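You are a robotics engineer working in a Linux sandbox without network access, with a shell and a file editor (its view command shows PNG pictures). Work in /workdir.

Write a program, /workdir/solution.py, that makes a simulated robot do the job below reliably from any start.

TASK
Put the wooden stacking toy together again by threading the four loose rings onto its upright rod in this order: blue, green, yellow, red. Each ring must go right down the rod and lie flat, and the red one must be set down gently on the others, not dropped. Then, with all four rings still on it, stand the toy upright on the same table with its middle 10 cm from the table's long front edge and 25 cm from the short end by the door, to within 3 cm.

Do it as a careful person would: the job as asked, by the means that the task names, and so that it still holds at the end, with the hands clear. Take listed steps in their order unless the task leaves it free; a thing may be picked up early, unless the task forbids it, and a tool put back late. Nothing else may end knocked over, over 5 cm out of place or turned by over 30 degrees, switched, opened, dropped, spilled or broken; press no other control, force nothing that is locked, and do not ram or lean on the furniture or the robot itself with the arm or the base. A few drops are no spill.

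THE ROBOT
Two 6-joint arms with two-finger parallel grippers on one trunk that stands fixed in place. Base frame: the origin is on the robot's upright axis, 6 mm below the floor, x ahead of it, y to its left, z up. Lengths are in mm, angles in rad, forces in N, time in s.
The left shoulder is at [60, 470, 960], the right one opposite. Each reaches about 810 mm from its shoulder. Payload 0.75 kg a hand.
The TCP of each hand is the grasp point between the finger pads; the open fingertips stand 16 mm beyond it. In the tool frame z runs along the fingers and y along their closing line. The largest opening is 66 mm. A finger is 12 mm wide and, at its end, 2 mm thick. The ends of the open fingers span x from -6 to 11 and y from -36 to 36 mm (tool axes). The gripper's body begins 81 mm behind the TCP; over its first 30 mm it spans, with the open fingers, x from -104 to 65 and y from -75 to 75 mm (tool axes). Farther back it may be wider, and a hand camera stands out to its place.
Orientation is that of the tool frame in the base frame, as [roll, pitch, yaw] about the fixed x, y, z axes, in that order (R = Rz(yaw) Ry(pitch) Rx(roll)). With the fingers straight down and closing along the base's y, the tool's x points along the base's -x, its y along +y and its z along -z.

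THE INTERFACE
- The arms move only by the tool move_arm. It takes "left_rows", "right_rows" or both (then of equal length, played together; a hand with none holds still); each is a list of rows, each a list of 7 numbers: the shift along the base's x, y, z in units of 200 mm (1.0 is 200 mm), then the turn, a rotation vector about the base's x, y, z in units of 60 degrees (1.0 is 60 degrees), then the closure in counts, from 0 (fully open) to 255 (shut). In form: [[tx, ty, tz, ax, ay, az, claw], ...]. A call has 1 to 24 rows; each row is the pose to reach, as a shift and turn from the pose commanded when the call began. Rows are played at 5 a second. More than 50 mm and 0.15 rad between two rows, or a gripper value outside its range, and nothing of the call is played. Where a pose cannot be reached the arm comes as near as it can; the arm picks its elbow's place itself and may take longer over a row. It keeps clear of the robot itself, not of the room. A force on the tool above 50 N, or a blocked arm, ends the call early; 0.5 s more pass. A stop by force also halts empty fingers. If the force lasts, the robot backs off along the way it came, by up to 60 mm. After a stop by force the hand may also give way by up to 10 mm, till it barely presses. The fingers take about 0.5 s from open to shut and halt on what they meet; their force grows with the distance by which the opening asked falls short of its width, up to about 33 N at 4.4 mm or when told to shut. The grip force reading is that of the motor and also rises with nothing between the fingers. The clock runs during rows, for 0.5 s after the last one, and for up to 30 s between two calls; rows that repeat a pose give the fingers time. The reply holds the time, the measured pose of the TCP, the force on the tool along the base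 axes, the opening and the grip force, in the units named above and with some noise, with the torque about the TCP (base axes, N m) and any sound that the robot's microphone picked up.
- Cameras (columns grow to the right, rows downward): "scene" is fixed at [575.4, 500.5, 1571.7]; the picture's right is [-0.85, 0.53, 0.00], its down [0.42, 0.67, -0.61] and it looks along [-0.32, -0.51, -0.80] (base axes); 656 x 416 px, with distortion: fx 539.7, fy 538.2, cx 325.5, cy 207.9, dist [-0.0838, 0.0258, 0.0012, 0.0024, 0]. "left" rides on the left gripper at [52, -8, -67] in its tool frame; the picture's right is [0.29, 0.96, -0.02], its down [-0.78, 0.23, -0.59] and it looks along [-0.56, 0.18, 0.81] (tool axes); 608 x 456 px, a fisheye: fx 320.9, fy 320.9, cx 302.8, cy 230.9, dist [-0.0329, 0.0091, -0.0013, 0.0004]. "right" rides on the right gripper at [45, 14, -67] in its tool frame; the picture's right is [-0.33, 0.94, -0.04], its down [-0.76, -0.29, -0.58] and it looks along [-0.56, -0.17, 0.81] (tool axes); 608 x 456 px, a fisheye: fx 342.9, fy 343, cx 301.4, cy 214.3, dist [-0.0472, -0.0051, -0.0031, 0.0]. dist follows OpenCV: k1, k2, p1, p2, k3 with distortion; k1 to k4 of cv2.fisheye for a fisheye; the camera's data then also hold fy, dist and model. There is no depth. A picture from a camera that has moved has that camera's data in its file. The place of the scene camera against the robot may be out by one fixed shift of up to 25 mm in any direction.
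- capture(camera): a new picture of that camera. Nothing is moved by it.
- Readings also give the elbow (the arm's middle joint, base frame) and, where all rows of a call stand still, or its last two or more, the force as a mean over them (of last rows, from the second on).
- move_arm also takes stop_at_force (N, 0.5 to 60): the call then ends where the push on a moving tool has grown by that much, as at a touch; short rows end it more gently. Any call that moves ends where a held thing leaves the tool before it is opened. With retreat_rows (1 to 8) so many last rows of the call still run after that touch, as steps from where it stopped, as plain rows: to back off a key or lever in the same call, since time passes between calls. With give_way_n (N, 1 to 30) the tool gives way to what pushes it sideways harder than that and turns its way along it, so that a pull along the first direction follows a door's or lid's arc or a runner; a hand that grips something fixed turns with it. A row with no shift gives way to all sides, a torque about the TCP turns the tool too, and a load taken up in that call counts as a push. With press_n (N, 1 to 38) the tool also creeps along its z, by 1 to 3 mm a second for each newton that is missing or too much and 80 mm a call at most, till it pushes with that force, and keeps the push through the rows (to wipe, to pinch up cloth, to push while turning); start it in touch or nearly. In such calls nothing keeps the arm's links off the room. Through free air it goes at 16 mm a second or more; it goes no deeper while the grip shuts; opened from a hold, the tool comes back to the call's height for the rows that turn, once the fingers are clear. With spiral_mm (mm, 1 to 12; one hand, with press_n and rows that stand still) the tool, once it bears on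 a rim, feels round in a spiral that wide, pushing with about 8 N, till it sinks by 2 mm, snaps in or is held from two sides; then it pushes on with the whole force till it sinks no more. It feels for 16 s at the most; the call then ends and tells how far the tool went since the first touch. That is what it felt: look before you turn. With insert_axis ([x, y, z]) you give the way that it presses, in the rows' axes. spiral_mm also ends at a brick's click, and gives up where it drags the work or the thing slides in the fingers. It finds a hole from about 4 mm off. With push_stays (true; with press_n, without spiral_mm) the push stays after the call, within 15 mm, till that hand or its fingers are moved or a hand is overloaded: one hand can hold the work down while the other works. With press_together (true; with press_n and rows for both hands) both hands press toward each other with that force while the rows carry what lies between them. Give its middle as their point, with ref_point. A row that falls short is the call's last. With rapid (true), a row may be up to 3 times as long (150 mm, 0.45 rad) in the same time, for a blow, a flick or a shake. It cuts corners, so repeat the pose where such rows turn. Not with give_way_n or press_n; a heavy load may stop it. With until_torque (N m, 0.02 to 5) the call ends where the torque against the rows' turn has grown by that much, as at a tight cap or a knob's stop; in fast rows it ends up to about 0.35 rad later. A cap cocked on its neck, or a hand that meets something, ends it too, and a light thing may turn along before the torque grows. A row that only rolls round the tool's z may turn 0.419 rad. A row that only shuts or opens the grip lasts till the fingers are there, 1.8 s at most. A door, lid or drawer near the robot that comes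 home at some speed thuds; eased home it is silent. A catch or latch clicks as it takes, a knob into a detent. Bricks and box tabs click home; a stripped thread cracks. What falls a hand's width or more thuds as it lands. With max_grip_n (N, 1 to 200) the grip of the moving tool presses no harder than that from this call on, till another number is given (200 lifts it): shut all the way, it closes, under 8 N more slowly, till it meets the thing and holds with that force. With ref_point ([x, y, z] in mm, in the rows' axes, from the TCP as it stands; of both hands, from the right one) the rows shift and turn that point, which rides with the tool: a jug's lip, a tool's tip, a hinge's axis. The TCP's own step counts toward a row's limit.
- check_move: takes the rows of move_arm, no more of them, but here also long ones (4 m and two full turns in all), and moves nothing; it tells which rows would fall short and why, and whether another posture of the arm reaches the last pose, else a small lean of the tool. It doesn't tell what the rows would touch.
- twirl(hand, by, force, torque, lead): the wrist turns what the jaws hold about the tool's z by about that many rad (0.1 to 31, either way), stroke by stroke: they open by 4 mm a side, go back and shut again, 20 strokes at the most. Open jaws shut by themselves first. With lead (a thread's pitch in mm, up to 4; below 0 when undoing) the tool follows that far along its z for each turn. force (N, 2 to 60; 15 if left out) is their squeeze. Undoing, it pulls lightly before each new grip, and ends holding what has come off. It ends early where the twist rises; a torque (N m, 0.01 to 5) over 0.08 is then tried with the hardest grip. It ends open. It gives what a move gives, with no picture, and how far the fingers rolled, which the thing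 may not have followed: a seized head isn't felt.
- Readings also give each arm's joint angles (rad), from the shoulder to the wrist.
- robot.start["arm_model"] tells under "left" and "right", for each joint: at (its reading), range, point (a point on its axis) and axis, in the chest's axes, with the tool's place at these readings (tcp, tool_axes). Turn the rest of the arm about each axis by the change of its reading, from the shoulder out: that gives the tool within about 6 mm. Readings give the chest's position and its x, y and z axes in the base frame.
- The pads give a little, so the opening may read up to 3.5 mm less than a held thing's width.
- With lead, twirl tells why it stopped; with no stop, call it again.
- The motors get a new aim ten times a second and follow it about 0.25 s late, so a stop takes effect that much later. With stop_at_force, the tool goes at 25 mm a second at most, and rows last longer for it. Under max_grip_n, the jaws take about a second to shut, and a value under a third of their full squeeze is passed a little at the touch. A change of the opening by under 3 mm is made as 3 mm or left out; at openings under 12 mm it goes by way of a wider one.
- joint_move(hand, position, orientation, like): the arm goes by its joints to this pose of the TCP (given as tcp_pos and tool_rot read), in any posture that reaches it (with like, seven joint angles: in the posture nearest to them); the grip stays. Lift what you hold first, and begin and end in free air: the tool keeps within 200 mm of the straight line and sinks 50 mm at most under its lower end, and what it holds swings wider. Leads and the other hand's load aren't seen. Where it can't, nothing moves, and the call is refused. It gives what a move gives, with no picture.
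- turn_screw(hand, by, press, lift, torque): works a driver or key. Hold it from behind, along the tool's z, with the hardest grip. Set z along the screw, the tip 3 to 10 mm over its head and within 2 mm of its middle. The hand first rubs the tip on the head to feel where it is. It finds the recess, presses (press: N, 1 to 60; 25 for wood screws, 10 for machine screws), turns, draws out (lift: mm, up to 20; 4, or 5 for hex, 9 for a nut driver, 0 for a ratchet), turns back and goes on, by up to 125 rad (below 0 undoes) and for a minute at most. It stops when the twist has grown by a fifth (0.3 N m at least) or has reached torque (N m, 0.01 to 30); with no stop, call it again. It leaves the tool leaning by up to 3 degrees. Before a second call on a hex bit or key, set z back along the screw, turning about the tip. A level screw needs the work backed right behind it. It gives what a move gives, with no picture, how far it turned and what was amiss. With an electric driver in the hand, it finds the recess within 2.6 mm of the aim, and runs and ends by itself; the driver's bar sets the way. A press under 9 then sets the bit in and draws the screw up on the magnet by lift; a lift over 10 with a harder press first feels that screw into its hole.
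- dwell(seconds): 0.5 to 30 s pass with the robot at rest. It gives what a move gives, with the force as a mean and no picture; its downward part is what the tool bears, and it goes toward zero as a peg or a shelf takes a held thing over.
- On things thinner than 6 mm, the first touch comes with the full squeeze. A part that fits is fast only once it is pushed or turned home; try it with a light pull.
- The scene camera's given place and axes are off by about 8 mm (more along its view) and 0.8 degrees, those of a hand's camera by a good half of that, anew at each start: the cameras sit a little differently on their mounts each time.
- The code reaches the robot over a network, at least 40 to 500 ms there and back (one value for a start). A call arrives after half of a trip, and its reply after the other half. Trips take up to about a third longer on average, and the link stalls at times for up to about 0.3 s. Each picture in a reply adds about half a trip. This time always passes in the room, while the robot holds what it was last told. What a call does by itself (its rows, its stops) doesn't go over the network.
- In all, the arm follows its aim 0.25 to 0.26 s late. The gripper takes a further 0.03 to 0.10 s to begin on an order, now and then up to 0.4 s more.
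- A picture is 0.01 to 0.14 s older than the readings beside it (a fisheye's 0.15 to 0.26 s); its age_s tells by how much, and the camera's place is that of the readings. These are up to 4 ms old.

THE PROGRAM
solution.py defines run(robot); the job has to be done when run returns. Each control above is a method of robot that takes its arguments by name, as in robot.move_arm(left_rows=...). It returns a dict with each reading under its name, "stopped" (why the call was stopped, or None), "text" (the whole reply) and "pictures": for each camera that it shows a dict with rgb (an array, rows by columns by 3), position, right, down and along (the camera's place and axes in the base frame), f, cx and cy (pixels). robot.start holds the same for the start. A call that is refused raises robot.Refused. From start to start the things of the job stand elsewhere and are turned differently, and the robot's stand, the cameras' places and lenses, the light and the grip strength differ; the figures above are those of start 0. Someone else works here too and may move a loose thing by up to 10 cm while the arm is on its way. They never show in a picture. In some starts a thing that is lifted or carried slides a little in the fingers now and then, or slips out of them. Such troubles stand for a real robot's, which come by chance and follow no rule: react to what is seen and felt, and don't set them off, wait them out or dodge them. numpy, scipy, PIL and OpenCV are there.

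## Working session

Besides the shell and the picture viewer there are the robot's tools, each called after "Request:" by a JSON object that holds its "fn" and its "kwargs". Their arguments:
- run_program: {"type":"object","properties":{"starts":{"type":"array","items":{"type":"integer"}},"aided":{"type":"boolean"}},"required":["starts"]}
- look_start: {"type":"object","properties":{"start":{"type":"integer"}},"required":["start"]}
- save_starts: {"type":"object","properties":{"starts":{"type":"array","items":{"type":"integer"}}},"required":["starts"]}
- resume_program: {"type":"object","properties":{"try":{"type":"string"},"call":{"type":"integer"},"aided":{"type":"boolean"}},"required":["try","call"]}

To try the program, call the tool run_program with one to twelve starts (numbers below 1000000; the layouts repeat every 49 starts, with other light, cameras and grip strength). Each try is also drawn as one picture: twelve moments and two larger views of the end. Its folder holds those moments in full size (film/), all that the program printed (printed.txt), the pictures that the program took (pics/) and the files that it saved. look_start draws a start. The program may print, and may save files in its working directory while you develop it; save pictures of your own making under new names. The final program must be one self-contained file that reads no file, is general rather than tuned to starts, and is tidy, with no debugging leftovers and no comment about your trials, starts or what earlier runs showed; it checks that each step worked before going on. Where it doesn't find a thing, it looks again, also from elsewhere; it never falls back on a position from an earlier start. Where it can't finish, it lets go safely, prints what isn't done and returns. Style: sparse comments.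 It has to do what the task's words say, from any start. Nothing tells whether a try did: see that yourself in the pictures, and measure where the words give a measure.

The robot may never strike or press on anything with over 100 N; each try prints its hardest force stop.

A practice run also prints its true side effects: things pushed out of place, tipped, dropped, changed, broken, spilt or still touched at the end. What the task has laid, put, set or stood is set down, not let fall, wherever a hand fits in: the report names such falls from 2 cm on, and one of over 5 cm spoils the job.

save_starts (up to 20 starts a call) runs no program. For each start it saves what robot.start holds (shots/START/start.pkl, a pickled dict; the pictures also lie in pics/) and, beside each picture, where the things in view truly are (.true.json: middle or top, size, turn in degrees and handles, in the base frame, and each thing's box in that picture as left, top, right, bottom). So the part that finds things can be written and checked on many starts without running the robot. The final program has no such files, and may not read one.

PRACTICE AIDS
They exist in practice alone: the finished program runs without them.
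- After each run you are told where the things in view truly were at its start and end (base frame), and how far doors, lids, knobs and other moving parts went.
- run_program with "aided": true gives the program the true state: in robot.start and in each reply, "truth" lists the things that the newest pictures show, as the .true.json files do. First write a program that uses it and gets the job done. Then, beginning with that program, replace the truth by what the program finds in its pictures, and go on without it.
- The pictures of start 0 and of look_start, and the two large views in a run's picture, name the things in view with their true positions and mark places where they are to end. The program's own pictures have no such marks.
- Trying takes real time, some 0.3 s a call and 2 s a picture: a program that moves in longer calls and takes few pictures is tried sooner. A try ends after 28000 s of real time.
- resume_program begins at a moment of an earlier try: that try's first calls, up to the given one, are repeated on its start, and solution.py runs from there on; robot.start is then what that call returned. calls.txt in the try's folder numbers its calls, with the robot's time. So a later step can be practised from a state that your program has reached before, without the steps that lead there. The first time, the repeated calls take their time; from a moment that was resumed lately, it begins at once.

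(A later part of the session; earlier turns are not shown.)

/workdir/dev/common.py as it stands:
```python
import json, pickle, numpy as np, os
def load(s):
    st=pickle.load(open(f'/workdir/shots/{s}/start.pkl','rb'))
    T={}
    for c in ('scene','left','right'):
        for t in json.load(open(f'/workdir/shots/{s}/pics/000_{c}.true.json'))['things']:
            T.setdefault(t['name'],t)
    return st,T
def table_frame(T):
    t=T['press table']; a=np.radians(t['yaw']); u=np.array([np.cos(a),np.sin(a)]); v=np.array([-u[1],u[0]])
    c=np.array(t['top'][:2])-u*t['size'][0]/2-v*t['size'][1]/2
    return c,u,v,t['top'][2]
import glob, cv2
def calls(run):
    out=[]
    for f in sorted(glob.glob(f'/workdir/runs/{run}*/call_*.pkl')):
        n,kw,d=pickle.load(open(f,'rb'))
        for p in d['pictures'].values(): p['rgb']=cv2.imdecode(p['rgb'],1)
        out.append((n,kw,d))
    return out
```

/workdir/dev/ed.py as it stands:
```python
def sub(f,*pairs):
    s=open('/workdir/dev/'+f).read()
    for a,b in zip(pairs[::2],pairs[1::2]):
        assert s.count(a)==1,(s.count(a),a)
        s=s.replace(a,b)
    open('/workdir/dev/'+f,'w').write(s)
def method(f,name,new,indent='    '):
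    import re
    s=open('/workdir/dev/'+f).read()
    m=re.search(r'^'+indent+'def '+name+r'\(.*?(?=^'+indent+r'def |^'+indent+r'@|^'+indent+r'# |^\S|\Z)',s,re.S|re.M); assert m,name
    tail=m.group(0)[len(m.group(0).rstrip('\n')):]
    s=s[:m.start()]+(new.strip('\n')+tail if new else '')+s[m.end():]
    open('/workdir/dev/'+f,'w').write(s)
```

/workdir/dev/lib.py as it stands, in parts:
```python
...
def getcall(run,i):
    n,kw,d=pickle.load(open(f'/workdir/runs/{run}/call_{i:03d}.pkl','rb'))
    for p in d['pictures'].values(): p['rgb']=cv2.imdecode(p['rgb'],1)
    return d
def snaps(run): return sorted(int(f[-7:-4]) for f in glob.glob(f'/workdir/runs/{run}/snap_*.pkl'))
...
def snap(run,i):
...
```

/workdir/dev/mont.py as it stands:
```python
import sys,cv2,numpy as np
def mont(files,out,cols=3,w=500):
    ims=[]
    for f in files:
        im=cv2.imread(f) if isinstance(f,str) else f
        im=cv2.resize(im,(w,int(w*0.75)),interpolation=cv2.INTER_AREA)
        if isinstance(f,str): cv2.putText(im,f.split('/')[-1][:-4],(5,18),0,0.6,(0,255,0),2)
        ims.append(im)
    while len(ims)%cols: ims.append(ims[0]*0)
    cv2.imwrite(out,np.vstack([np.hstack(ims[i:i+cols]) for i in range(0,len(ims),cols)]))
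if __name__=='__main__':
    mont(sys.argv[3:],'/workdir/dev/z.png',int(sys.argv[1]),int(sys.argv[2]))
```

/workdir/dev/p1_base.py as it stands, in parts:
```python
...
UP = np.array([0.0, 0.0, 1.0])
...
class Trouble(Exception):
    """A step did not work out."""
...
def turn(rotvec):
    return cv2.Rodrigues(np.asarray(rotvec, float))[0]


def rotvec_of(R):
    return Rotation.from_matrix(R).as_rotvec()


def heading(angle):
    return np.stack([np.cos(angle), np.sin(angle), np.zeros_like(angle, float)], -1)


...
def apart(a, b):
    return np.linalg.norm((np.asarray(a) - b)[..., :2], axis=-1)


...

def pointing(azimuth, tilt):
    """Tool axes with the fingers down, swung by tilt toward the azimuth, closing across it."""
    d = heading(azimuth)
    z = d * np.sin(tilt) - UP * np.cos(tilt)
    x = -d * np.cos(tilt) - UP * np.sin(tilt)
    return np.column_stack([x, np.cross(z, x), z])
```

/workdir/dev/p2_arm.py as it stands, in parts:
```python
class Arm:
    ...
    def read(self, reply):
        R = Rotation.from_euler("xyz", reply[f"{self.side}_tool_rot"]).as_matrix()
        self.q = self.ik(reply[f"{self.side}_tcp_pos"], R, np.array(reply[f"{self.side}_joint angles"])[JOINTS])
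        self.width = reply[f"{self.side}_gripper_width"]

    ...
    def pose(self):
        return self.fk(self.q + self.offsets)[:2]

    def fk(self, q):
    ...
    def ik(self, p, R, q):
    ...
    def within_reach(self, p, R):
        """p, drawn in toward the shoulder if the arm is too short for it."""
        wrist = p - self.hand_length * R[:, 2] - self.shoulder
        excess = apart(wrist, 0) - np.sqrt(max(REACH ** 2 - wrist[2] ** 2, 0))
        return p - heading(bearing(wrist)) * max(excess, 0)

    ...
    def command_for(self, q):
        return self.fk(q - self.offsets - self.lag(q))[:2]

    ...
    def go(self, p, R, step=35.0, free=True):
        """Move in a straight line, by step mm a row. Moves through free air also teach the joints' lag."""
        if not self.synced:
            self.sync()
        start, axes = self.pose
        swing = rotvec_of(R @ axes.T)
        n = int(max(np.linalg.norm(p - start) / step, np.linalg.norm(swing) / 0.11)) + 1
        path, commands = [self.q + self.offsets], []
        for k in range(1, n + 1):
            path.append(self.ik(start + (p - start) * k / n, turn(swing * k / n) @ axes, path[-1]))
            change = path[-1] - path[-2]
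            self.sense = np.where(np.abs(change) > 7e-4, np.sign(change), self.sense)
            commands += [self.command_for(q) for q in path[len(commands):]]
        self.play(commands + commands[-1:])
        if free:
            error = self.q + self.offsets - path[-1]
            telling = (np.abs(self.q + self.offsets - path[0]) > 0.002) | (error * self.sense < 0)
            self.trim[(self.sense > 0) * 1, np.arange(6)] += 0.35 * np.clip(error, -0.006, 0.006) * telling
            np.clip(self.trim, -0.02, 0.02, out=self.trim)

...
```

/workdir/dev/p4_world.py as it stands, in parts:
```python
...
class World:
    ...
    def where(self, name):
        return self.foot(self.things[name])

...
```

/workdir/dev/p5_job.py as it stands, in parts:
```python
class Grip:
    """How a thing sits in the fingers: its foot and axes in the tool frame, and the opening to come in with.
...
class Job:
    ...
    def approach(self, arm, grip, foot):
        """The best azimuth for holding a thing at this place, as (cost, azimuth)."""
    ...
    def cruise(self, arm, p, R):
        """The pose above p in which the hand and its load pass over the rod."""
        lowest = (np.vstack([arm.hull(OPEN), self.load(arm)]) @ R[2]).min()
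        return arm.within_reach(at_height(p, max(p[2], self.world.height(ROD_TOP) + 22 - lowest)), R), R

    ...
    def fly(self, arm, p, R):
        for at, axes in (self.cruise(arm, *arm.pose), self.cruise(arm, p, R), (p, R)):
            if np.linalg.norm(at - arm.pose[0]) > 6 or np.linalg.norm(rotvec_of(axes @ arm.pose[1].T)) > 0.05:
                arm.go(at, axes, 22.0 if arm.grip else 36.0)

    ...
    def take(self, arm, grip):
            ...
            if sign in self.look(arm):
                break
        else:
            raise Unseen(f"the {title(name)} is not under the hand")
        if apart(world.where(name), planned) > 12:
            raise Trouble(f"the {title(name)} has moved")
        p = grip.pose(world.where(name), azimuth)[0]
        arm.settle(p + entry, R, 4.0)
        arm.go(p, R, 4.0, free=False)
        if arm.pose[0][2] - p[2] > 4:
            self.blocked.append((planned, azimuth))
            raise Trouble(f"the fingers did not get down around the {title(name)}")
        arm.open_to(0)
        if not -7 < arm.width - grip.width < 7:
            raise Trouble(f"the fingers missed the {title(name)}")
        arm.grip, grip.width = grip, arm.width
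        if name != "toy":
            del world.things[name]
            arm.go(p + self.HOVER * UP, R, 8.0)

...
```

```bash
cd /workdir/dev && cat trace.py lib.py show.py build.sh; cat ../runs/014_start18/printed.txt | head -30; sed -n 1,400p ../runs/014_start18/log.txt | cut -c1-220 | tail -60
```

```text
import pickle as _pk, traceback as _tb
np.set_printoptions(precision=1, suppress=True, linewidth=220)
_LOG = open('log.txt', 'w')
class _S: rec = None; job = None; truth = {}; t = 0; depth = 0
def _log(*a): print(f'[{_S.rec.n - 1:3d} {_S.t:5.0f}]' + ' ' * _S.depth, *a, file=_LOG, flush=True)
class _Rec:
    def __init__(s, robot):
        s._r = robot; s.start = robot.start; s.Refused = robot.Refused; s.n = 0
        s._save('start', {}, robot.start)
    def _save(s, name, kw, r):
        d = {k: v for k, v in r.items() if k != 'pictures'}
        d['pictures'] = {}
        for c, p in (r.get('pictures') or {}).items():
            q = dict(p); q['rgb'] = cv2.imencode('.png', np.asarray(p['rgb']))[1]; d['pictures'][c] = q
        if d['pictures']: _S.truth = {t['name'].replace('stacking rings', 'toy').replace(' ring', ''): t for t in r.get('truth') or []}
        _S.t = r.get('time', _S.t)
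        _pk.dump((name, kw, d), open(f'call_{s.n:03d}.pkl', 'wb')); s.n += 1
    def __getattr__(s, name):
        f = getattr(s._r, name)
        def g(**kw):
            r = f(**kw); s._save(name, kw, r)
            x = [l for l in r['text'].split('\n') if not l.startswith(('left_', 'right_', 'chest', 'time', 'left joints', 'right joints', 'taken', 'truth'))]
            if x or r.get('stopped'): _log('!!', name, r.get('stopped'), x)
            return r
        return g
def _fmt(a):
    if isinstance(a, Arm): return a.side
    if isinstance(a, Grip): return f'Grip({a.name} tilt {np.degrees(a.tilt):.0f} side {a.side} w {a.width:.1f})'
    return '' if callable(a) else str(a)
def _wrap(cls, name, after=None):
    f = getattr(cls, name)
    def g(self, *a, **k):
        if not after: _log(name, *map(_fmt, a))
        _S.depth += 1
        try: r = f(self, *a, **k)
        except Exception as e:
            if not getattr(e, 'logged', 0): _log('EXC', repr(e)); e.logged = 1
            raise
        finally: _S.depth -= 1
        if after: after(self, r, *a, **k)
        return r
    setattr(cls, name, g)
for _n in 'glance survey confirm find_toy find_ring take set_down bring_nearer aim_at_rod thread stack move_toy let_go release'.split():
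    if hasattr(Job, _n): _wrap(Job, _n)
def _go(a, r, p, R, step=35, free=True):
    if step < 10 or np.linalg.norm(a.pose[0] - p) > 5: _log('go', a.side[0], p, 'err', a.pose[0] - p, np.degrees(rotvec_of(a.pose[1] @ R.T)), 'w', a.width)
_wrap(Arm, 'go', _go)
_wrap(Arm, 'open_to', lambda a, r, w: _log('open_to', round(w, 1), '->', a.width))
_wrap(Arm, 'find_fingers', lambda a, r, v: _log('fingers', a.calibrated, a.camera_at, a.camera_at - a.told_mount[0]))
def _record(W, r, view, S):
    o = []
    for n, m in S.items():
        if m:
            e = W.where(n)[:2] - _S.truth[n]['centre'][:2] if n in _S.truth and n in r else ''
            o.append(f"{n[0]}{'!' if n not in r else '*' if W.times_seen(n) == 1 else ''}{m.seen:.2f}/{m.matched:.2f}{e}")
    _log('see', view.arm.side[0], ' '.join(o), W.shape * [1, 100, 100])
_wrap(World, 'record', _record)
def _held(W, m, view, g):
    t = _S.truth.get(g.name); p, R = view.tool; c = p + R @ (g.foot + g.axes[:, 2] * THICK / 2 * W.scale[2])
    _log('held', g.name, m and f'{m.seen:.2f}/{m.matched:.2f}', 'shift', g.foot - g.meant[0], 'turn', np.degrees(np.cross(g.meant[1][:, 2], g.axes[:, 2])), f'tip {g.tip_height:.1f} w {view.width}',
         *(('err', c - t['centre'], 'tilt', t['tilt'], round(np.degrees(angle_between(R @ g.axes[:, 2], UP)), 1)) if t else ()),
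         *(('to rod', np.array(t['centre']) - [*_S.truth['toy']['centre'][:2], _S.truth['toy']['foot_top_z'][1] + 10.5]) if t and 'toy' in _S.truth and 'foot_top_z' in _S.truth['toy'] else ()))
_wrap(World, 'sight_held', _held)
def _corner(W, r):
    sc, b = W.dbg if hasattr(W, 'dbg') else ((), 0)
    _log('corner', r, W.corner, round(np.degrees(bearing(W.sides[0]))), 'goal', W.on_table(GOAL), [f'{s[b].max():.2f}/{np.delete(s, np.s_[max(s[b].argmax() - 5, 0):s[b].argmax() + 6], 1).max():.2f}' for s in sc])
_wrap(World, 'find_corner', _corner)
_wrap(World, 'toy_shows', lambda W, r, v: _log('toy_shows', r, '%d %.2f' % getattr(W, 'dbg2', (0, 0))))
_observe = World.observe
def _obs(W, view, *a, **k):
    A = view.arm
    _pk.dump(dict(shape=W.shape, stacked=W.stacked, things={n: (t.xy, t.level) for n, t in W.things.items()}, side=A.side, errors=A.errors, at=A.camera_at,
                  grip=A.grip and vars(A.grip), q=view.q, width=view.width), open(f'snap_{view.n:03d}.pkl', 'wb'))
    _S.truth = view.truth
    return _observe(W, view, *a, **k)
World.observe = _obs
_wrap(Arm, 'capture', lambda a, v: (setattr(v, 'n', _S.rec.n - 1), setattr(v, 'truth', _S.truth)))
_wrap(Job, '__init__', lambda j, r, robot: setattr(_S, 'job', j))
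_run = run
def run(robot):
    _S.rec = _Rec(robot)
    try: _run(_S.rec)
    except Exception: _log(_tb.format_exc()); print(_tb.format_exc()[-400:])
    W = _S.job.world
    _log('END', {n: W.where(n) for n in W.things}, [np.degrees(a.errors) for a in W.arms], 'cpu', round(time.process_time()))
from common import *
from mont import mont
import sys
exec(''.join(open('/workdir/dev/'+f).read() for f in ('p1_base.py','p3_view.py','p2_arm.py','p4_world.py')))
np.set_printoptions(precision=2,suppress=True,linewidth=220)
class Replay:
    def __init__(s,C): s.C=C; s.start=C[0][2]; s.i=0
    def capture(s,camera): return s.C[s.i][2]
def views_of(run):
    C=calls(run); rb=Replay(C); arms=[Arm(rb,'left'),Arm(rb,'right')]; V=[]
    for i,(n,kw,d) in enumerate(C):
        if 'left_tcp_pos' in d:
            for a in arms: a.read(d)
        elif n=='capture' and kw['camera']!='scene':
            rb.i=i; v=arms[kw['camera']=='right'].capture(); v.i=i; v.truth={t['name']:t for t in d.get('truth',[])}; V.append(v)
    return C,arms,V
def draw(W,v,extra=()):
    im=cv2.resize(v.rgb[...,::-1].astype(np.uint8),None,fx=2,fy=2,interpolation=cv2.INTER_CUBIC).copy()
    cs,_=cv2.findContours(v.clear.copy(),cv2.RETR_LIST,cv2.CHAIN_APPROX_SIMPLE); cv2.drawContours(im,[c*2 for c in cs],-1,(255,0,255),1)
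    for t,m in v.marks.items():
        for u in v.pixels(W.foot(t)+m.local*W.scale): cv2.circle(im,tuple(np.round(u*2+.5).astype(int).tolist()),2,(0,0,0) if t.name!='toy' else (255,0,0),-1)
    for P in extra:
        for u in v.pixels(P): cv2.circle(im,tuple(np.round(u*2+.5).astype(int).tolist()),2,(0,0,255),-1)
    cv2.putText(im,str(getattr(v,'i','')),(8,40),0,1.3,(0,255,0),3)
    return im
exec(open('/workdir/dev/p5_job.py').read())
def getcall(run,i):
    n,kw,d=pickle.load(open(f'/workdir/runs/{run}/call_{i:03d}.pkl','rb'))
    for p in d['pictures'].values(): p['rgb']=cv2.imdecode(p['rgb'],1)
    return d
def snaps(run): return sorted(int(f[-7:-4]) for f in glob.glob(f'/workdir/runs/{run}/snap_*.pkl'))
_st={}
def snap(run,i):
    if run not in _st:
        class Rb: start=getcall(run,0)
        _st.clear(); _st[run]=[Arm(Rb,'left'),Arm(Rb,'right')]
    arms=_st[run]; s=pickle.load(open(f'/workdir/runs/{run}/snap_{i:03d}.pkl','rb')); d=getcall(run,i)
    W=World(arms); W.shape=s['shape']; W.stacked=s['stacked']; W.things={n:Thing(n,*t) for n,t in s['things'].items()}
    A=arms[s['side']=='right']; A.errors[:]=s['errors']; A.camera_at=s['at']; A.grip=None
    if s['grip']: A.grip=Grip.__new__(Grip); A.grip.__dict__.update({'unseen':0,**s['grip']})
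    v=View(d['pictures'][A.side]); v.arm,v.q,v.width,v.i=A,s['q'],s['width'],f'{run[9:]}:{i}'; A.place(v)
    v.truth={t['name'].replace('stacking rings','toy').replace(' ring',''):t for t in d.get('truth') or []}
    return W,v
# show.py run:i,i run:i ... draws every fit tried in these snapshots
from lib import *
ims=[]; fits=[]
_fit=View.fit
def fit(v,outline,foot,axes,scale,*a,**k):
    m=_fit(v,outline,foot,axes,scale,*a,**k); P=m.foot+outline((v.p-m.foot)@m.axes/scale)[0]*scale@m.axes.T
    fits.append((m,v.pixels(P[v.shows(P)]),v.pixels(m.foot+m.local*scale@m.axes.T),a[1] or 'toy')); return m
View.fit=fit
for a in sys.argv[1:]:
    run,I=a.split(':')
    for i in I.split(','):
        W,v=snap(run,int(i)); fits.clear(); seen=W.observe(v); v.marks={}; im=draw(W,v)
        for m,P,G,n in fits:
            for Q,c in ((P,(0,0,255)),(G,(0,170,0) if m.usable else (0,200,255))):
                for u in Q: cv2.circle(im,tuple(np.round(u*2+.5).astype(int).tolist()),3,c,-1)
        print(v.i,seen,[f'{n[0]}{m.seen:.2f}/{m.matched:.2f}' for m,_,_,n in fits]); ims.append(im)
mont(ims,'z.png',*((2,900) if len(ims)<=4 else (3,640) if len(ims)<=9 else (4,490)))
#!/bin/sh
cd /workdir/dev; cat p1_base.py p3_view.py p2_arm.py p4_world.py p5_job.py > prog.py
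if [ "$1" = final ]; then cp prog.py ../solution.py; else cat prog.py trace.py > ../solution.py; fi
python3 -m py_compile ../solution.py && wc -l prog.py
Trying again: a move was refused (row 4 steps farther than a row can; nothing moved).
Trying again: a move was refused (row 4 steps farther than a row can; nothing moved).
Trying again: a move was refused (row 4 steps farther than a row can; nothing moved).
Trying again: a move was refused (row 4 steps farther than a row can; nothing moved).
Trying again: a move was refused (row 4 steps farther than a row can; nothing moved).
Stopped: too many tries with the yellow ring. Not done: thread the yellow ring, thread the red ring, stand the toy at its place.
[ 65   106]   go l [358.  181.4 872.4] err [ 0.3  0.7 -0.2] [-0.1  0.   0.2] w 33.5
[ 66   106]   held green 0.62/0.97 shift [ 1.1 -0.8  0.9] turn [-0.2  0.8  0.1] tip 9.6 w 33.5 err [13.3 12.4  1.6] tilt 1 0.3 to rod [  1.    0.  -10.5]
[ 66   106]   see l b0.39/0.96[14.6 12.1] y0.34/1.00[20.6 17.7] [722.8 100.1  -0.7]
[ 66   106]   release left 40.5
[ 67   109]    open_to 40.5 -> 40.5
[ 68   111]    go l [358.7 182.2 917.4] err [-0.2  0.9 -0.9] [0.1 0.1 0.2] w 40.5
[ 68   111]   confirm left green
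[ 70   112]    see l g*0.88/0.79[14.9 11.5] y1.00/0.96[20.5 17.7] r1.00/0.75[16.4 16.9] t*1.00/0.94[14.8 11.8] [722.8 100.2  -0.8]
[ 72   116]    see l g0.88/0.89[14.5 11.6] r0.59/0.87[16.3 16.9] t1.00/0.94[14.8 11.7] [722.8 100.2  -0.8]
[ 72   116] stack yellow
[ 72   116]  bring_nearer yellow left
[ 72   116]   survey right [529.3  15.5 722.8]
[ 83   132]    fingers True [ 49.5  13.9 -63.9] [-2.7 -2.2  3.1]
[ 83   132]    see r g0.94/0.78[5.8 1.4] y1.00/0.98[2.6 0.7] r1.00/0.98[4.6 0.8] [722.3 100.3  -0.9]
[ 83   132]    see r g0.88/0.79[5.1 0.5] y1.00/0.92[ 1.1 -0.7] r1.00/1.00[ 3.5 -0.6] t1.00/1.00[5.  0.6] [722.  100.4  -0.8]
[ 83   132]    see r g0.88/0.75[5.  0.2] y1.00/0.95[ 0.8 -0.9] r0.91/0.95[ 3.3 -0.8] t1.00/0.92[4.9 0.4] [721.9 100.4  -0.8]
[ 83   132]    see r g0.77/0.67[5.8 0.9] y1.00/0.95[2.2 0.4] r1.00/1.00[4.4 0.4] t0.58/0.90[5.7 1.1] [721.6 100.5  -0.8]
[ 83   132]    see r g0.69/0.75[6.  1.1] y1.00/1.00[2.5 0.7] r1.00/1.00[4.6 0.7] t0.47/0.94[5.8 1.3] [721.6 100.5  -0.8]
[ 83   132]    see r g0.88/0.73[5.8 1. ] y1.00/0.98[2.3 0.5] r1.00/0.98[4.5 0.5] t1.00/0.94[5.7 1.2] [721.7 100.5  -0.8]
[ 83   132]    see r g0.88/0.77[5.7 1.1] y1.00/0.92[2.1 0.4] r1.00/1.00[4.4 0.4] t1.00/1.00[5.6 1.2] [721.7 100.5  -0.8]
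[ 83   132]   take right Grip(yellow tilt 36 side -1 w 29.5)
[ 83   132]     EXC Trouble('a move was refused (row 4 steps farther than a row can; nothing moved)')
[ 83   132] let_go
[ 83   132]  release right 78.0
[ 84   136]   open_to 78.0 -> 66.0
[ 86   138]   go r [ 468.6 -112.5 1063.2] err [-2.6  1.4 -0.8] [-0.4  0.3  0.2] w 66.0
[ 86   138] stack yellow
[ 86   138]  bring_nearer yellow left
[ 86   138]   take right Grip(yellow tilt 36 side 1 w 29.5)
[ 86   138]     EXC Trouble('a move was refused (row 4 steps farther than a row can; nothing moved)')
[ 86   138] let_go
[ 86   138]  release right 78.0
[ 87   140]   open_to 78.0 -> 66.0
[ 89   144]   go r [ 442.8 -129.3 1107.5] err [ 0.5 -1.2  0.1] [-0.4  0.  -0.2] w 66.0
[ 89   144] stack yellow
[ 89   144]  bring_nearer yellow left
[ 89   144]   take right Grip(yellow tilt 36 side 1 w 29.5)
[ 89   144]     EXC Trouble('a move was refused (row 4 steps farther than a row can; nothing moved)')
[ 89   144] let_go
[ 89   144]  release right 78.0
[ 90   145]   open_to 78.0 -> 66.0
[ 92   149]   go r [ 415.  -152.6 1152.6] err [ 0.8 -2.1  2.9] [ 0.1 -0.3 -0.5] w 66.0
[ 92   149] stack yellow
[ 92   149]  bring_nearer yellow left
[ 92   149]   take right Grip(yellow tilt 36 side 1 w 29.5)
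[ 92   149]     EXC Trouble('a move was refused (row 4 steps farther than a row can; nothing moved)')
[ 92   149] let_go
[ 92   149]  release right 78.0
[ 93   151]   open_to 78.0 -> 66.0
[ 95   154]   go r [ 380.7 -182.  1200.6] err [ 0.5 -1.1  5. ] [ 0.4 -0.8 -0.3] w 66.0
[ 95   154] stack yellow
[ 95   154]  bring_nearer yellow left
[ 95   154]   take right Grip(yellow tilt 36 side 1 w 29.5)
[ 95   154]     EXC Trouble('a move was refused (row 4 steps farther than a row can; nothing moved)')
[ 95   154] let_go
[ 95   154]  release right 78.0
[ 96   156]   open_to 78.0 -> 66.0
[ 98   160]   go r [ 335.1 -219.1 1250.4] err [-1.2 -2.7  4.9] [ 0.2 -0.4 -0.2] w 66.0
[ 99   162] go r [ 250. -423. 1090.] err [5.  1.8 0.5] [-0.5  0.3 -0.2] w 66.0
[ 99   162] END {'yellow': array([577.1, -79.6, 721.7]), 'red': array([552.4, 103.4, 721.7]), 'toy': array([367.6, 195.2, 721.7]), 'blue': array([365.4, 191.8, 734.2]), 'green': array([367.7, 193.1, 755.1])} [array([ 2. 
```

```bash
cd /workdir/dev && cat > t12.py <<'E'
from lib import *
run='014_start18'
i=[s for s in snaps(run) if s<=83][-1]
W,v=snap(run,i); A=v.arm
d=getcall(run,82); 
for j in range(83,70,-1):
    d=getcall(run,j)
    if 'right_tcp_pos' in d: break
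A.read(d); print(j,A.pose[0],np.degrees(A.errors))
J=Job.__new__(Job); J.world=W; J.arms=W.arms; J.blocked=[]; J.parked=set(W.arms)
import re
l=[x for x in open(f'/workdir/runs/{run}/log.txt') if 'corner' in x][0]; print(l)
m=re.search(r'True \[(.*?)\] (-?\d+)',l); W.corner=np.array(m[1].split(),float); W.sides=heading(np.radians(int(m[2]))+np.array([0,np.pi/2]))
g=Grip(W,'yellow',np.radians(36),-1); az=J.approach(A,g,W.where('yellow')); print(az)
p,R=g.pose(W.where('yellow'),az[1]); e=R@g.entry
A.synced=True
def play(poses):
    print('play'); last=A.command
    for p,R in poses:
        print(p,np.linalg.norm(p-last[0]).round(1),np.linalg.norm(rotvec_of(R@last[1].T)).round(3)); last=p,R
    A.command=last; A.q=A.ik(p,R,A.q); print(A.q)
A.play=play
A.command=A.command_for(A.q+A.offsets)
print(J.cruise(A,*A.pose)[0],J.cruise(A,A.within_reach(p+e+24*UP,R),R)[0])
J.fly(A,A.within_reach(p+e+24*UP,R),R)
E
python3 t12.py; grep -n -B12 -A6 EXC ../runs/014_start24/log.txt | cut -c1-200
```

```text
82 [ 472.95 -108.61 1018.17] [-2.14  0.53 -1.17  4.67  2.05  0.42 -0.2  -0.48 -0.  ]
[ 20    34] corner True [268.7 188.8 724. ] -45 goal [516.2  82.8 724. ] ['0.73/0.58', '0.72/0.44']

(np.float64(0.0), np.float64(0.6466760779623062))
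[ 472.95 -108.61 1018.17] [556.21 -64.15 892.76]
play
[ 470.92 -105.33 1041.79] 9.4 0.019
[ 484.7   -97.03 1022.4 ] 25.2 0.099
[ 497.01  -86.89 1003.27] 24.9 0.097
[510.66 -77.36 958.64] 47.6 0.07
[523.11 -68.3  938.96] 25.0 0.099
[535.35 -58.84 919.38] 25.0 0.099
[547.39 -48.98 899.82] 25.0 0.099
[547.39 -48.98 899.82] 0.0 0.0
[ 0.74  0.69  1.21 -0.13  0.58  0.07]
play
[549.62 -49.9  902.79] 3.8 0.01
[548.78 -49.83 867.39] 35.4 0.008
[548.01 -49.78 832.02] 35.4 0.008
[547.31 -49.75 796.66] 35.4 0.007
[547.31 -49.75 796.66] 0.0 0.0
[ 0.73  0.86  1.27 -0.16  0.36  0.1 ]
115-[112   227]    see r g0.48/0.94[ 1.2 -4.3] [771.  104.3  -0.9]
116-[113   231]    go r [428.9  41.1 806.9] err [-0.5  1.2  0.4] [ 0.1 -0.  -0.1] w 31.2
117-[114   233]    go r [428.9  41.1 797.8] err [-0.3  1.8  0.9] [ 0.2 -0.1 -0.1] w 31.2
118-[114   233]    release right 43.2
119-[115   234]     open_to 43.2 -> 43.1
120-[116   237]     go r [427.8  43.  842.6] err [-1.6 -0.2 -0.3] [-0.2  0.3  0.3] w 43.1
121-[116   237] stack yellow
122-[116   237]  find_ring yellow
123-[116   237]   confirm left yellow 2
124-[120   246]    see l y*1.00/0.95[ 0.3 -5. ] r1.00/0.95[ 0.3 -5.9] [771.1 104.3  -0.9]
125-[122   250]    see l g0.73/0.83[ 1.4 -4.5] y1.00/0.97[ 0.5 -5.2] r1.00/0.94[ 0.5 -6. ] t1.00/0.92[ 0.3 -4.1] [771.2 104.3  -0.9]
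126-[122   250]  take left Grip(yellow tilt 12 side 1 w 30.5)
127:[123   254]    EXC Trouble('a move was refused (row 3 steps farther than a row can; nothing moved)')
128-[123   254] let_go
129-[123   254]  release left 78.0
130-[124   256]   open_to 78.0 -> 66.0
131-[126   259]   go l [427.9  14.6 990.1] err [0.5 0.1 4.7] [-0.3 -0.5 -0.1] w 66.0
132-[126   259] stack yellow
133-[126   259]  take left Grip(yellow tilt 12 side 1 w 30.5)
```

```bash
cd /workdir/dev && cat ed.py && grep -n -B14 -A10 "did not get down" ../runs/014_start17/log.txt | cut -c1-200; echo; grep -n -B14 -A10 "did not get down" ../runs/014_start4/log.txt | cut -c1-200
```

```text
def sub(f,*pairs):
    s=open('/workdir/dev/'+f).read()
    for a,b in zip(pairs[::2],pairs[1::2]):
        assert s.count(a)==1,(s.count(a),a)
        s=s.replace(a,b)
    open('/workdir/dev/'+f,'w').write(s)
def method(f,name,new,indent='    '):
    import re
    s=open('/workdir/dev/'+f).read()
    m=re.search(r'^'+indent+'def '+name+r'\(.*?(?=^'+indent+r'def |^'+indent+r'@|^'+indent+r'# |^\S|\Z)',s,re.S|re.M); assert m,name
    tail=m.group(0)[len(m.group(0).rstrip('\n')):]
    s=s[:m.start()]+(new.strip('\n')+tail if new else '')+s[m.end():]
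    open('/workdir/dev/'+f,'w').write(s)
97-[ 93   174]     go r [442.1  50.2 818.6] err [0.  0.3 0.7] [-0.  -0.1 -0.1] w 40.9
98-[ 93   174] stack yellow
99-[ 93   174]  find_ring yellow
100-[ 93   174]   confirm left yellow 2
101-[ 94   176]    go r [435.4  41.3 919.2] err [0.5 1.6 5.8] [ 0.1 -0.5  0.1] w 66.1
102-[ 97   183]    see l y*1.00/1.00[-0.6 -2.6] r1.00/0.92[ 0.1 -2.8] [746.7 101.3  -0.8]
103-[ 99   186]    see l g0.45/0.90[ 1.3 -1.1] y1.00/1.00[-0.8 -2.5] r1.00/0.95[-0.  -2.9] t0.97/0.94[ 0.7 -0.9] [746.6 101.3  -0.8]
104-[ 99   186]  take left Grip(yellow tilt 12 side 1 w 29.7)
105-[102   193]   open_to 42.7 -> 43.0
106-[103   195]   go l [444.4  17.8 805.8] err [-0.1  1.5 -1.8] [ 0.4  0.  -0.2] w 43.0
107-[104   195]   see l y0.92/0.97[-0.9 -2.3] r1.00/0.86[ 0.  -2.7] [746.6 101.3  -0.7]
108-[105   198]   go l [444.3  18.  791.8] err [-0.3  1.5 -1.1] [ 0.3 -0.1 -0.1] w 43.0
109-[106   199]   go l [444.3  18.  791.8] err [-0.6  1.3 -1.3] [ 0.3  0.2 -0.1] w 43.0
110-[107   201]   go l [445.5  16.8 773.1] err [ 3.3 -3.4  4.2] [-0.9 -0.5  0.3] w 43.0
111:[107   201]   EXC Trouble('the fingers did not get down around the yellow ring')
112-[107   201] let_go
113-[107   201]  release left 55.0
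114-[108   203]   open_to 55.0 -> 54.9
115-[109   206]   go l [449.2  13.4 822.1] err [ 2.  -1.5  5.8] [-0.4 -0.4  0.1] w 54.9
116-[109   206] stack yellow
117-[109   206]  take left Grip(yellow tilt 12 side 1 w 29.7)
118-[110   208]   go l [451.2  11.9 918.9] err [ 1.2 -1.   5.5] [-0.7 -0.2 -0. ] w 66.1
119-[113   212]   open_to 42.7 -> 43.0
120-[114   214]   go l [444.3  18.  805.8] err [-1.7 -1.  -0.6] [0.1 0.3 0.1] w 43.0
121-[115   214]   see l y0.89/0.94[-1.5 -2.5] r1.00/0.89[ 0.1 -2.7] [746.6 101.3  -0.7]

101-[ 96   160]     go r [479.4  66.9 813.2] err [-0.4  0.7  1.9] [ 0.1 -0.1  0.2] w 41.3
102-[ 96   160] stack yellow
103-[ 96   160]  find_ring yellow
104-[ 96   160]   confirm left yellow 2
105-[100   170]    see l y*1.00/0.97[-1.1 -0. ] r1.00/0.95[-0.8 -0.3] [739.8 100.6  -0.6]
106-[102   172]    see l g0.42/0.89[0.6 1.1] y1.00/0.95[-1.4 -0.4] r1.00/0.95[-0.9 -0.5] t0.86/0.97[0.7 1. ] [739.6 100.6  -0.6]
107-[102   172]  take left Grip(yellow tilt 12 side 1 w 29.6)
108-[105   178]   open_to 42.6 -> 43.0
109-[106   180]   go l [482.   33.9 798.7] err [ 0.5  2.  -1.4] [0.3 0.1 0.2] w 43.0
110-[107   180]   see l y0.92/0.95[-1.2 -0.1] r1.00/0.88[-0.8 -0.5] [739.5 100.7  -0.6]
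111-[108   182]   go l [482.2  34.2 784.6] err [-0.5  2.7 -3.6] [0.6 0.4 0.2] w 43.0
112-[109   184]   go l [482.2  34.2 784.6] err [-1.5 -1.5  0.3] [ 0.  -0.1 -0.1] w 43.0
113-[110   185]   go l [482.2  34.2 784.6] err [ 2.2 -1.9  1.5] [-0.3 -0.4 -0.1] w 43.0
114-[111   187]   go l [483.4  33.  766. ] err [ 3.8 -4.4  8.8] [-1.1 -1.2 -0.2] w 43.0
115:[111   187]   EXC Trouble('the fingers did not get down around the yellow ring')
116-[111   187] let_go
117-[111   187]  release left 55.0
118-[112   189]   open_to 55.0 -> 55.0
119-[113   191]   go l [485.8  30.8 813.7] err [ 1.1 -0.2  2.4] [ 0.  -0.   0.2] w 55.0
120-[113   191] stack yellow
121-[113   191]  take left Grip(yellow tilt 12 side 1 w 29.6)
122-[116   195]   open_to 42.6 -> 43.0
123-[117   197]   go l [482.2  34.1 798.6] err [ 0.5 -2.5  3.7] [-0.5 -0.4 -0.1] w 43.0
124-[118   197]   see l y0.92/0.98[-1.6  0.7] r1.00/0.86[-0.7 -0.6] [739.4 100.7  -0.5]
125-[119   200]   go l [482.8  34.  784.5] err [-0.6 -1.6  2.5] [-0.3 -0.2 -0.1] w 43.0
```

```bash
cd /workdir/dev && cat jl.py; python3 jl.py 014_start4 left 105 122; python3 jl.py 014_start17 left 102 119
```

```text
from lib import *
run,side,a,b=sys.argv[1],sys.argv[2],int(sys.argv[3]),int(sys.argv[4])
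print(np.array(getcall(run,0)['arm_model'][side]['range']).T)
for i in range(a,b+1):
    d=getcall(run,i)
    if side+'_tcp_pos' in d: print(i,*[np.array(d[f'{side}_{k}']) for k in ('tcp_pos','force','wrist_torque','elbow')],np.round(d[f'{side}_joint angles'],3).tolist(),d[f'{side}_gripper_width'])
[[-3.05 -1.82  0.    0.03 -3.05 -1.83 -3.05]
 [ 3.05  1.22  0.    3.11  3.05  2.2   3.05]]
105 [482.6  39.3 808.3] [ 7.4 -8.7  3.4] [ 0.32  0.23 -0.02] [ 259.1  276.  1088.1] [0.775, 0.944, 0.0, 0.911, 0.068, 1.101, 0.026] 43.0
106 [483.8  40.9 801.1] [-1.9  1.9  4.1] [ 0.21  0.33 -0.05] [ 260.2  275.1 1084.9] [0.773, 0.955, 0.0, 0.913, 0.063, 1.089, 0.037] 43.0
108 [483.   41.6 784.8] [-14.1  14.4   3.7] [ 0.18  0.25 -0.01] [ 262.   273.1 1078.1] [0.773, 0.979, 0.0, 0.918, 0.063, 1.065, 0.037] 43.0
109 [482.1  37.5 788.6] [ 8.8 -7.6 -6.1] [0.02 0.19 0.  ] [ 260.   272.1 1079.1] [0.78, 0.974, 0.0, 0.916, 0.063, 1.061, 0.038] 43.0
110 [485.8  37.2 789.8] [-21.8  20.2   1.7] [-0.16 -0.3   0.07] [ 261.9  272.8 1078. ] [0.775, 0.979, 0.0, 0.908, 0.065, 1.058, 0.033] 43.0
111 [489.1  33.8 778.4] [ 7.2 -7.9  7.3] [ 0.37  0.08 -0.01] [ 264.1  270.9 1071.1] [0.775, 1.004, 0.0, 0.899, 0.066, 1.021, 0.03] 43.0
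112 [487.5  35.8 772.4] [-16.8  16.5   3.4] [-0.24 -0.27  0.02] [ 264.8  270.  1066.9] [0.775, 1.016, 0.0, 0.892, 0.066, 1.033, 0.03] 55.0
113 [487.8  35.4 819.9] [ 2.  -1.  -8.1] [-0.24 -0.28  0.02] [ 258.9  275.8 1086.9] [0.773, 0.948, 0.0, 0.864, 0.066, 1.129, 0.028] 55.0
114 [486.6  36.4 915.5] [-4.5  4.4 -8.8] [-0.25 -0.3   0.08] [ 253.  283. 1106.] [0.771, 0.876, 0.0, 0.679, 0.066, 1.388, 0.03] 65.9
115 [484.5  36.6 813.5] [ 6.7 -5.   5.8] [ 0.3   0.27 -0.07] [ 259.   275.  1087.2] [0.775, 0.946, 0.0, 0.888, 0.072, 1.112, 0.033] 65.9
116 [483.9  36.5 811.9] [-2.9  2.3  3.2] [-0.23 -0.07  0.  ] [ 259.   275.  1087.2] [0.777, 0.946, 0.0, 0.892, 0.07, 1.11, 0.033] 43.0
117 [483.9  36.5 806.1] [ 6.7 -5.4  5. ] [ 0.23  0.33 -0.02] [ 258.9  275.  1086. ] [0.777, 0.949, 0.0, 0.906, 0.066, 1.086, 0.035] 43.0
119 [483.4  37.2 790.8] [ 6.2 -4.8  5.5] [0.22 0.32 0.01] [ 261.1  272.8 1080. ] [0.777, 0.972, 0.0, 0.918, 0.066, 1.058, 0.035] 43.0
120 [483.4  39.  789.2] [-9.5  9.2  1.8] [0.04 0.15 0.01] [ 261.2  273.  1078.9] [0.777, 0.974, 0.0, 0.916, 0.061, 1.063, 0.042] 43.0
121 [486.2  38.4 770.8] [-20.4  18.4   4.9] [0.32 0.22 0.  ] [ 265.   270.  1066.8] [0.775, 1.016, 0.0, 0.897, 0.063, 1.042, 0.037] 43.0
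122 [486.1  38.3 770.8] [-15.7  15.5   4.9] [ 0.29  0.19 -0.03] [ 265.   270.  1066.8] [0.775, 1.016, 0.0, 0.897, 0.063, 1.042, 0.037] 27.0
[[-3.05 -1.82  0.    0.03 -3.05 -1.83 -3.05]
 [ 3.05  1.22  0.    3.11  3.05  2.2   3.05]]
102 [446.7  25.  815.4] [-4.5  5.1  3.3] [-0.09 -0.02  0.03] [ 237.3  269.1 1109.2] [0.848, 0.867, 0.0, 1.033, 0.023, 1.049, 0.026] 43.0
103 [446.6  25.7 806.3] [ 1.  -0.4  4.7] [0.24 0.22 0.03] [ 238.2  267.8 1104.8] [0.848, 0.88, 0.0, 1.042, 0.023, 1.028, 0.026] 43.0
105 [446.2  25.7 792.7] [ 2.8 -4.2  5. ] [ 0.17  0.25 -0.01] [ 239.9  266.  1099.8] [0.848, 0.899, 0.0, 1.054, 0.023, 0.995, 0.026] 43.0
106 [445.9  25.5 792.6] [-11.2  12.    2.2] [ 0.08 -0.09 -0.06] [ 239.9  266.  1099.8] [0.848, 0.901, 0.0, 1.049, 0.026, 1.0, 0.026] 43.0
107 [451.3  19.6 779.4] [-6.   6.6  3.4] [-0.18  0.01  0.  ] [ 243.1  262.  1090. ] [0.848, 0.937, 0.0, 1.028, 0.03, 0.962, 0.031] 43.0
108 [451.7  19.7 779.2] [ 5.3 -5.4 -0.3] [0.14 0.31 0.03] [ 243.1  262.  1090. ] [0.848, 0.937, 0.0, 1.028, 0.026, 0.96, 0.033] 54.9
109 [453.3  18.1 829.9] [ 2.2 -3.6 -8.9] [-0.24 -0.19  0.03] [ 236.9  269.9 1109.9] [0.846, 0.862, 0.0, 0.998, 0.028, 1.056, 0.031] 54.9
110 [453.8  16.8 926.4] [-2.4  1.2 -7.8] [-0.12 -0.23  0.05] [ 228.1  281.  1131. ] [0.845, 0.78, 0.0, 0.826, 0.033, 1.299, 0.028] 66.1
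111 [446.1  22.9 922.8] [ 20.5 -23.    0.2] [-0.29 -0.11  0.  ] [ 226.1  280.9 1134. ] [0.85, 0.768, 0.0, 0.857, 0.024, 1.316, 0.026] 66.1
112 [443.5  23.4 817.9] [ 4.1 -4.2  4.6] [0.23 0.3  0.04] [ 234.9  270.  1111.9] [0.853, 0.855, 0.0, 1.049, 0.026, 1.038, 0.031] 66.1
113 [443.1  24.  816.2] [-0.4  2.8  4.3] [-0.05  0.07 -0.02] [ 234.9  269.9 1111.1] [0.853, 0.859, 0.0, 1.049, 0.026, 1.038, 0.031] 43.0
114 [444.7  23.1 807.3] [-15.5  18.1   3.5] [0.19 0.26 0.  ] [ 237.1  267.  1105.1] [0.852, 0.88, 0.0, 1.038, 0.028, 1.031, 0.033] 43.0
116 [446.3  24.4 792.9] [ 3.  -4.6  6.2] [ 0.25  0.18 -0.04] [ 240.1  266.  1099. ] [0.848, 0.902, 0.0, 1.047, 0.028, 1.0, 0.03] 43.0
117 [448.1  22.2 773.8] [-12.1  12.7   4.6] [0.15 0.22 0.04] [ 243.9  261.1 1087.1] [0.848, 0.946, 0.0, 1.028, 0.028, 0.974, 0.03] 43.0
118 [448.3  22.1 773.8] [-13.9  15.7   4.3] [0.23 0.2  0.04] [ 243.9  261.1 1087.1] [0.848, 0.946, 0.0, 1.028, 0.028, 0.974, 0.028] 29.0
119 [448.2  23.  814.8] [-2.4  1.4 -9.4] [-0.2  -0.2   0.01] [ 238.   269.  1105.9] [0.846, 0.876, 0.0, 1.019, 0.03, 1.051, 0.026] 29.0
```

```bash
cd /workdir/dev && cat > e5.py <<'E'
from ed import *
method('p2_arm.py','play','''
    def play(self, waypoints):
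        poses = []
        for before, after in zip([self.command] + waypoints, waypoints):
            poses += between(before, after, 48.0, 0.145)
        for i in range(0, len(poses), 24):
            (p0, R0), part = self.command, poses[i:i + 24]
            rows = [np.r_[(p - p0) / 200, rotvec_of(R @ R0.T) * 3 / np.pi, self.claw].tolist() for p, R in part]
            try:
                reply = self.robot.move_arm(**{f"{self.side}_rows": rows})
            except self.robot.Refused as refusal:
                self.synced = False
                raise Trouble(f"a move was refused ({refusal})")
            self.read(reply)
            self.command = part[-1]
            if reply["stopped"] or "out of reach" in reply["text"]:
                self.command, self.synced = self.fk(self.q)[:2], False
                raise Trouble(f"the {self.side} arm stopped short ({reply['stopped'] or 'out of reach'})")
''')
sub('p2_arm.py','''        start, axes = self.pose
        swing = rotvec_of(R @ axes.T)
        n = int(max(np.linalg.norm(p - start) / step, np.linalg.norm(swing) / 0.11)) + 1
        path, commands = [self.q + self.offsets], []
        for k in range(1, n + 1):
            path.append(self.ik(start + (p - start) * k / n, turn(swing * k / n) @ axes, path[-1]))
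''','''        path, commands = [self.q + self.offsets], []
        for pose in between(self.pose, (p, R), step, 0.11):
            path.append(self.ik(*pose, path[-1]))
''')
sub('p1_base.py','''def pointing(azimuth''','''def between(start, end, step, swing):
    """Evenly spaced poses after start, up to end, at most step mm and swing rad apart."""
    shift, rotvec = end[0] - start[0], rotvec_of(end[1] @ start[1].T)
    n = int(max(np.linalg.norm(shift) / step, np.linalg.norm(rotvec) / swing)) + 1
    return [(start[0] + shift * k / n, turn(rotvec * k / n) @ start[1]) for k in range(1, n + 1)]


def pointing(azimuth''')
sub('p5_job.py','''        arm.go(p, R, 4.0, free=False)
        if arm.pose[0][2] - p[2] > 4:
''','''        arm.go(p, R, 4.0, free=False)
        if np.linalg.norm(arm.pose[0] - p) > 4:
            arm.go(p, R, 3.0, free=False)
        if arm.pose[0][2] - p[2] > 4:
''')
E
python3 e5.py && ./build.sh
```

```text
1261 prog.py
```

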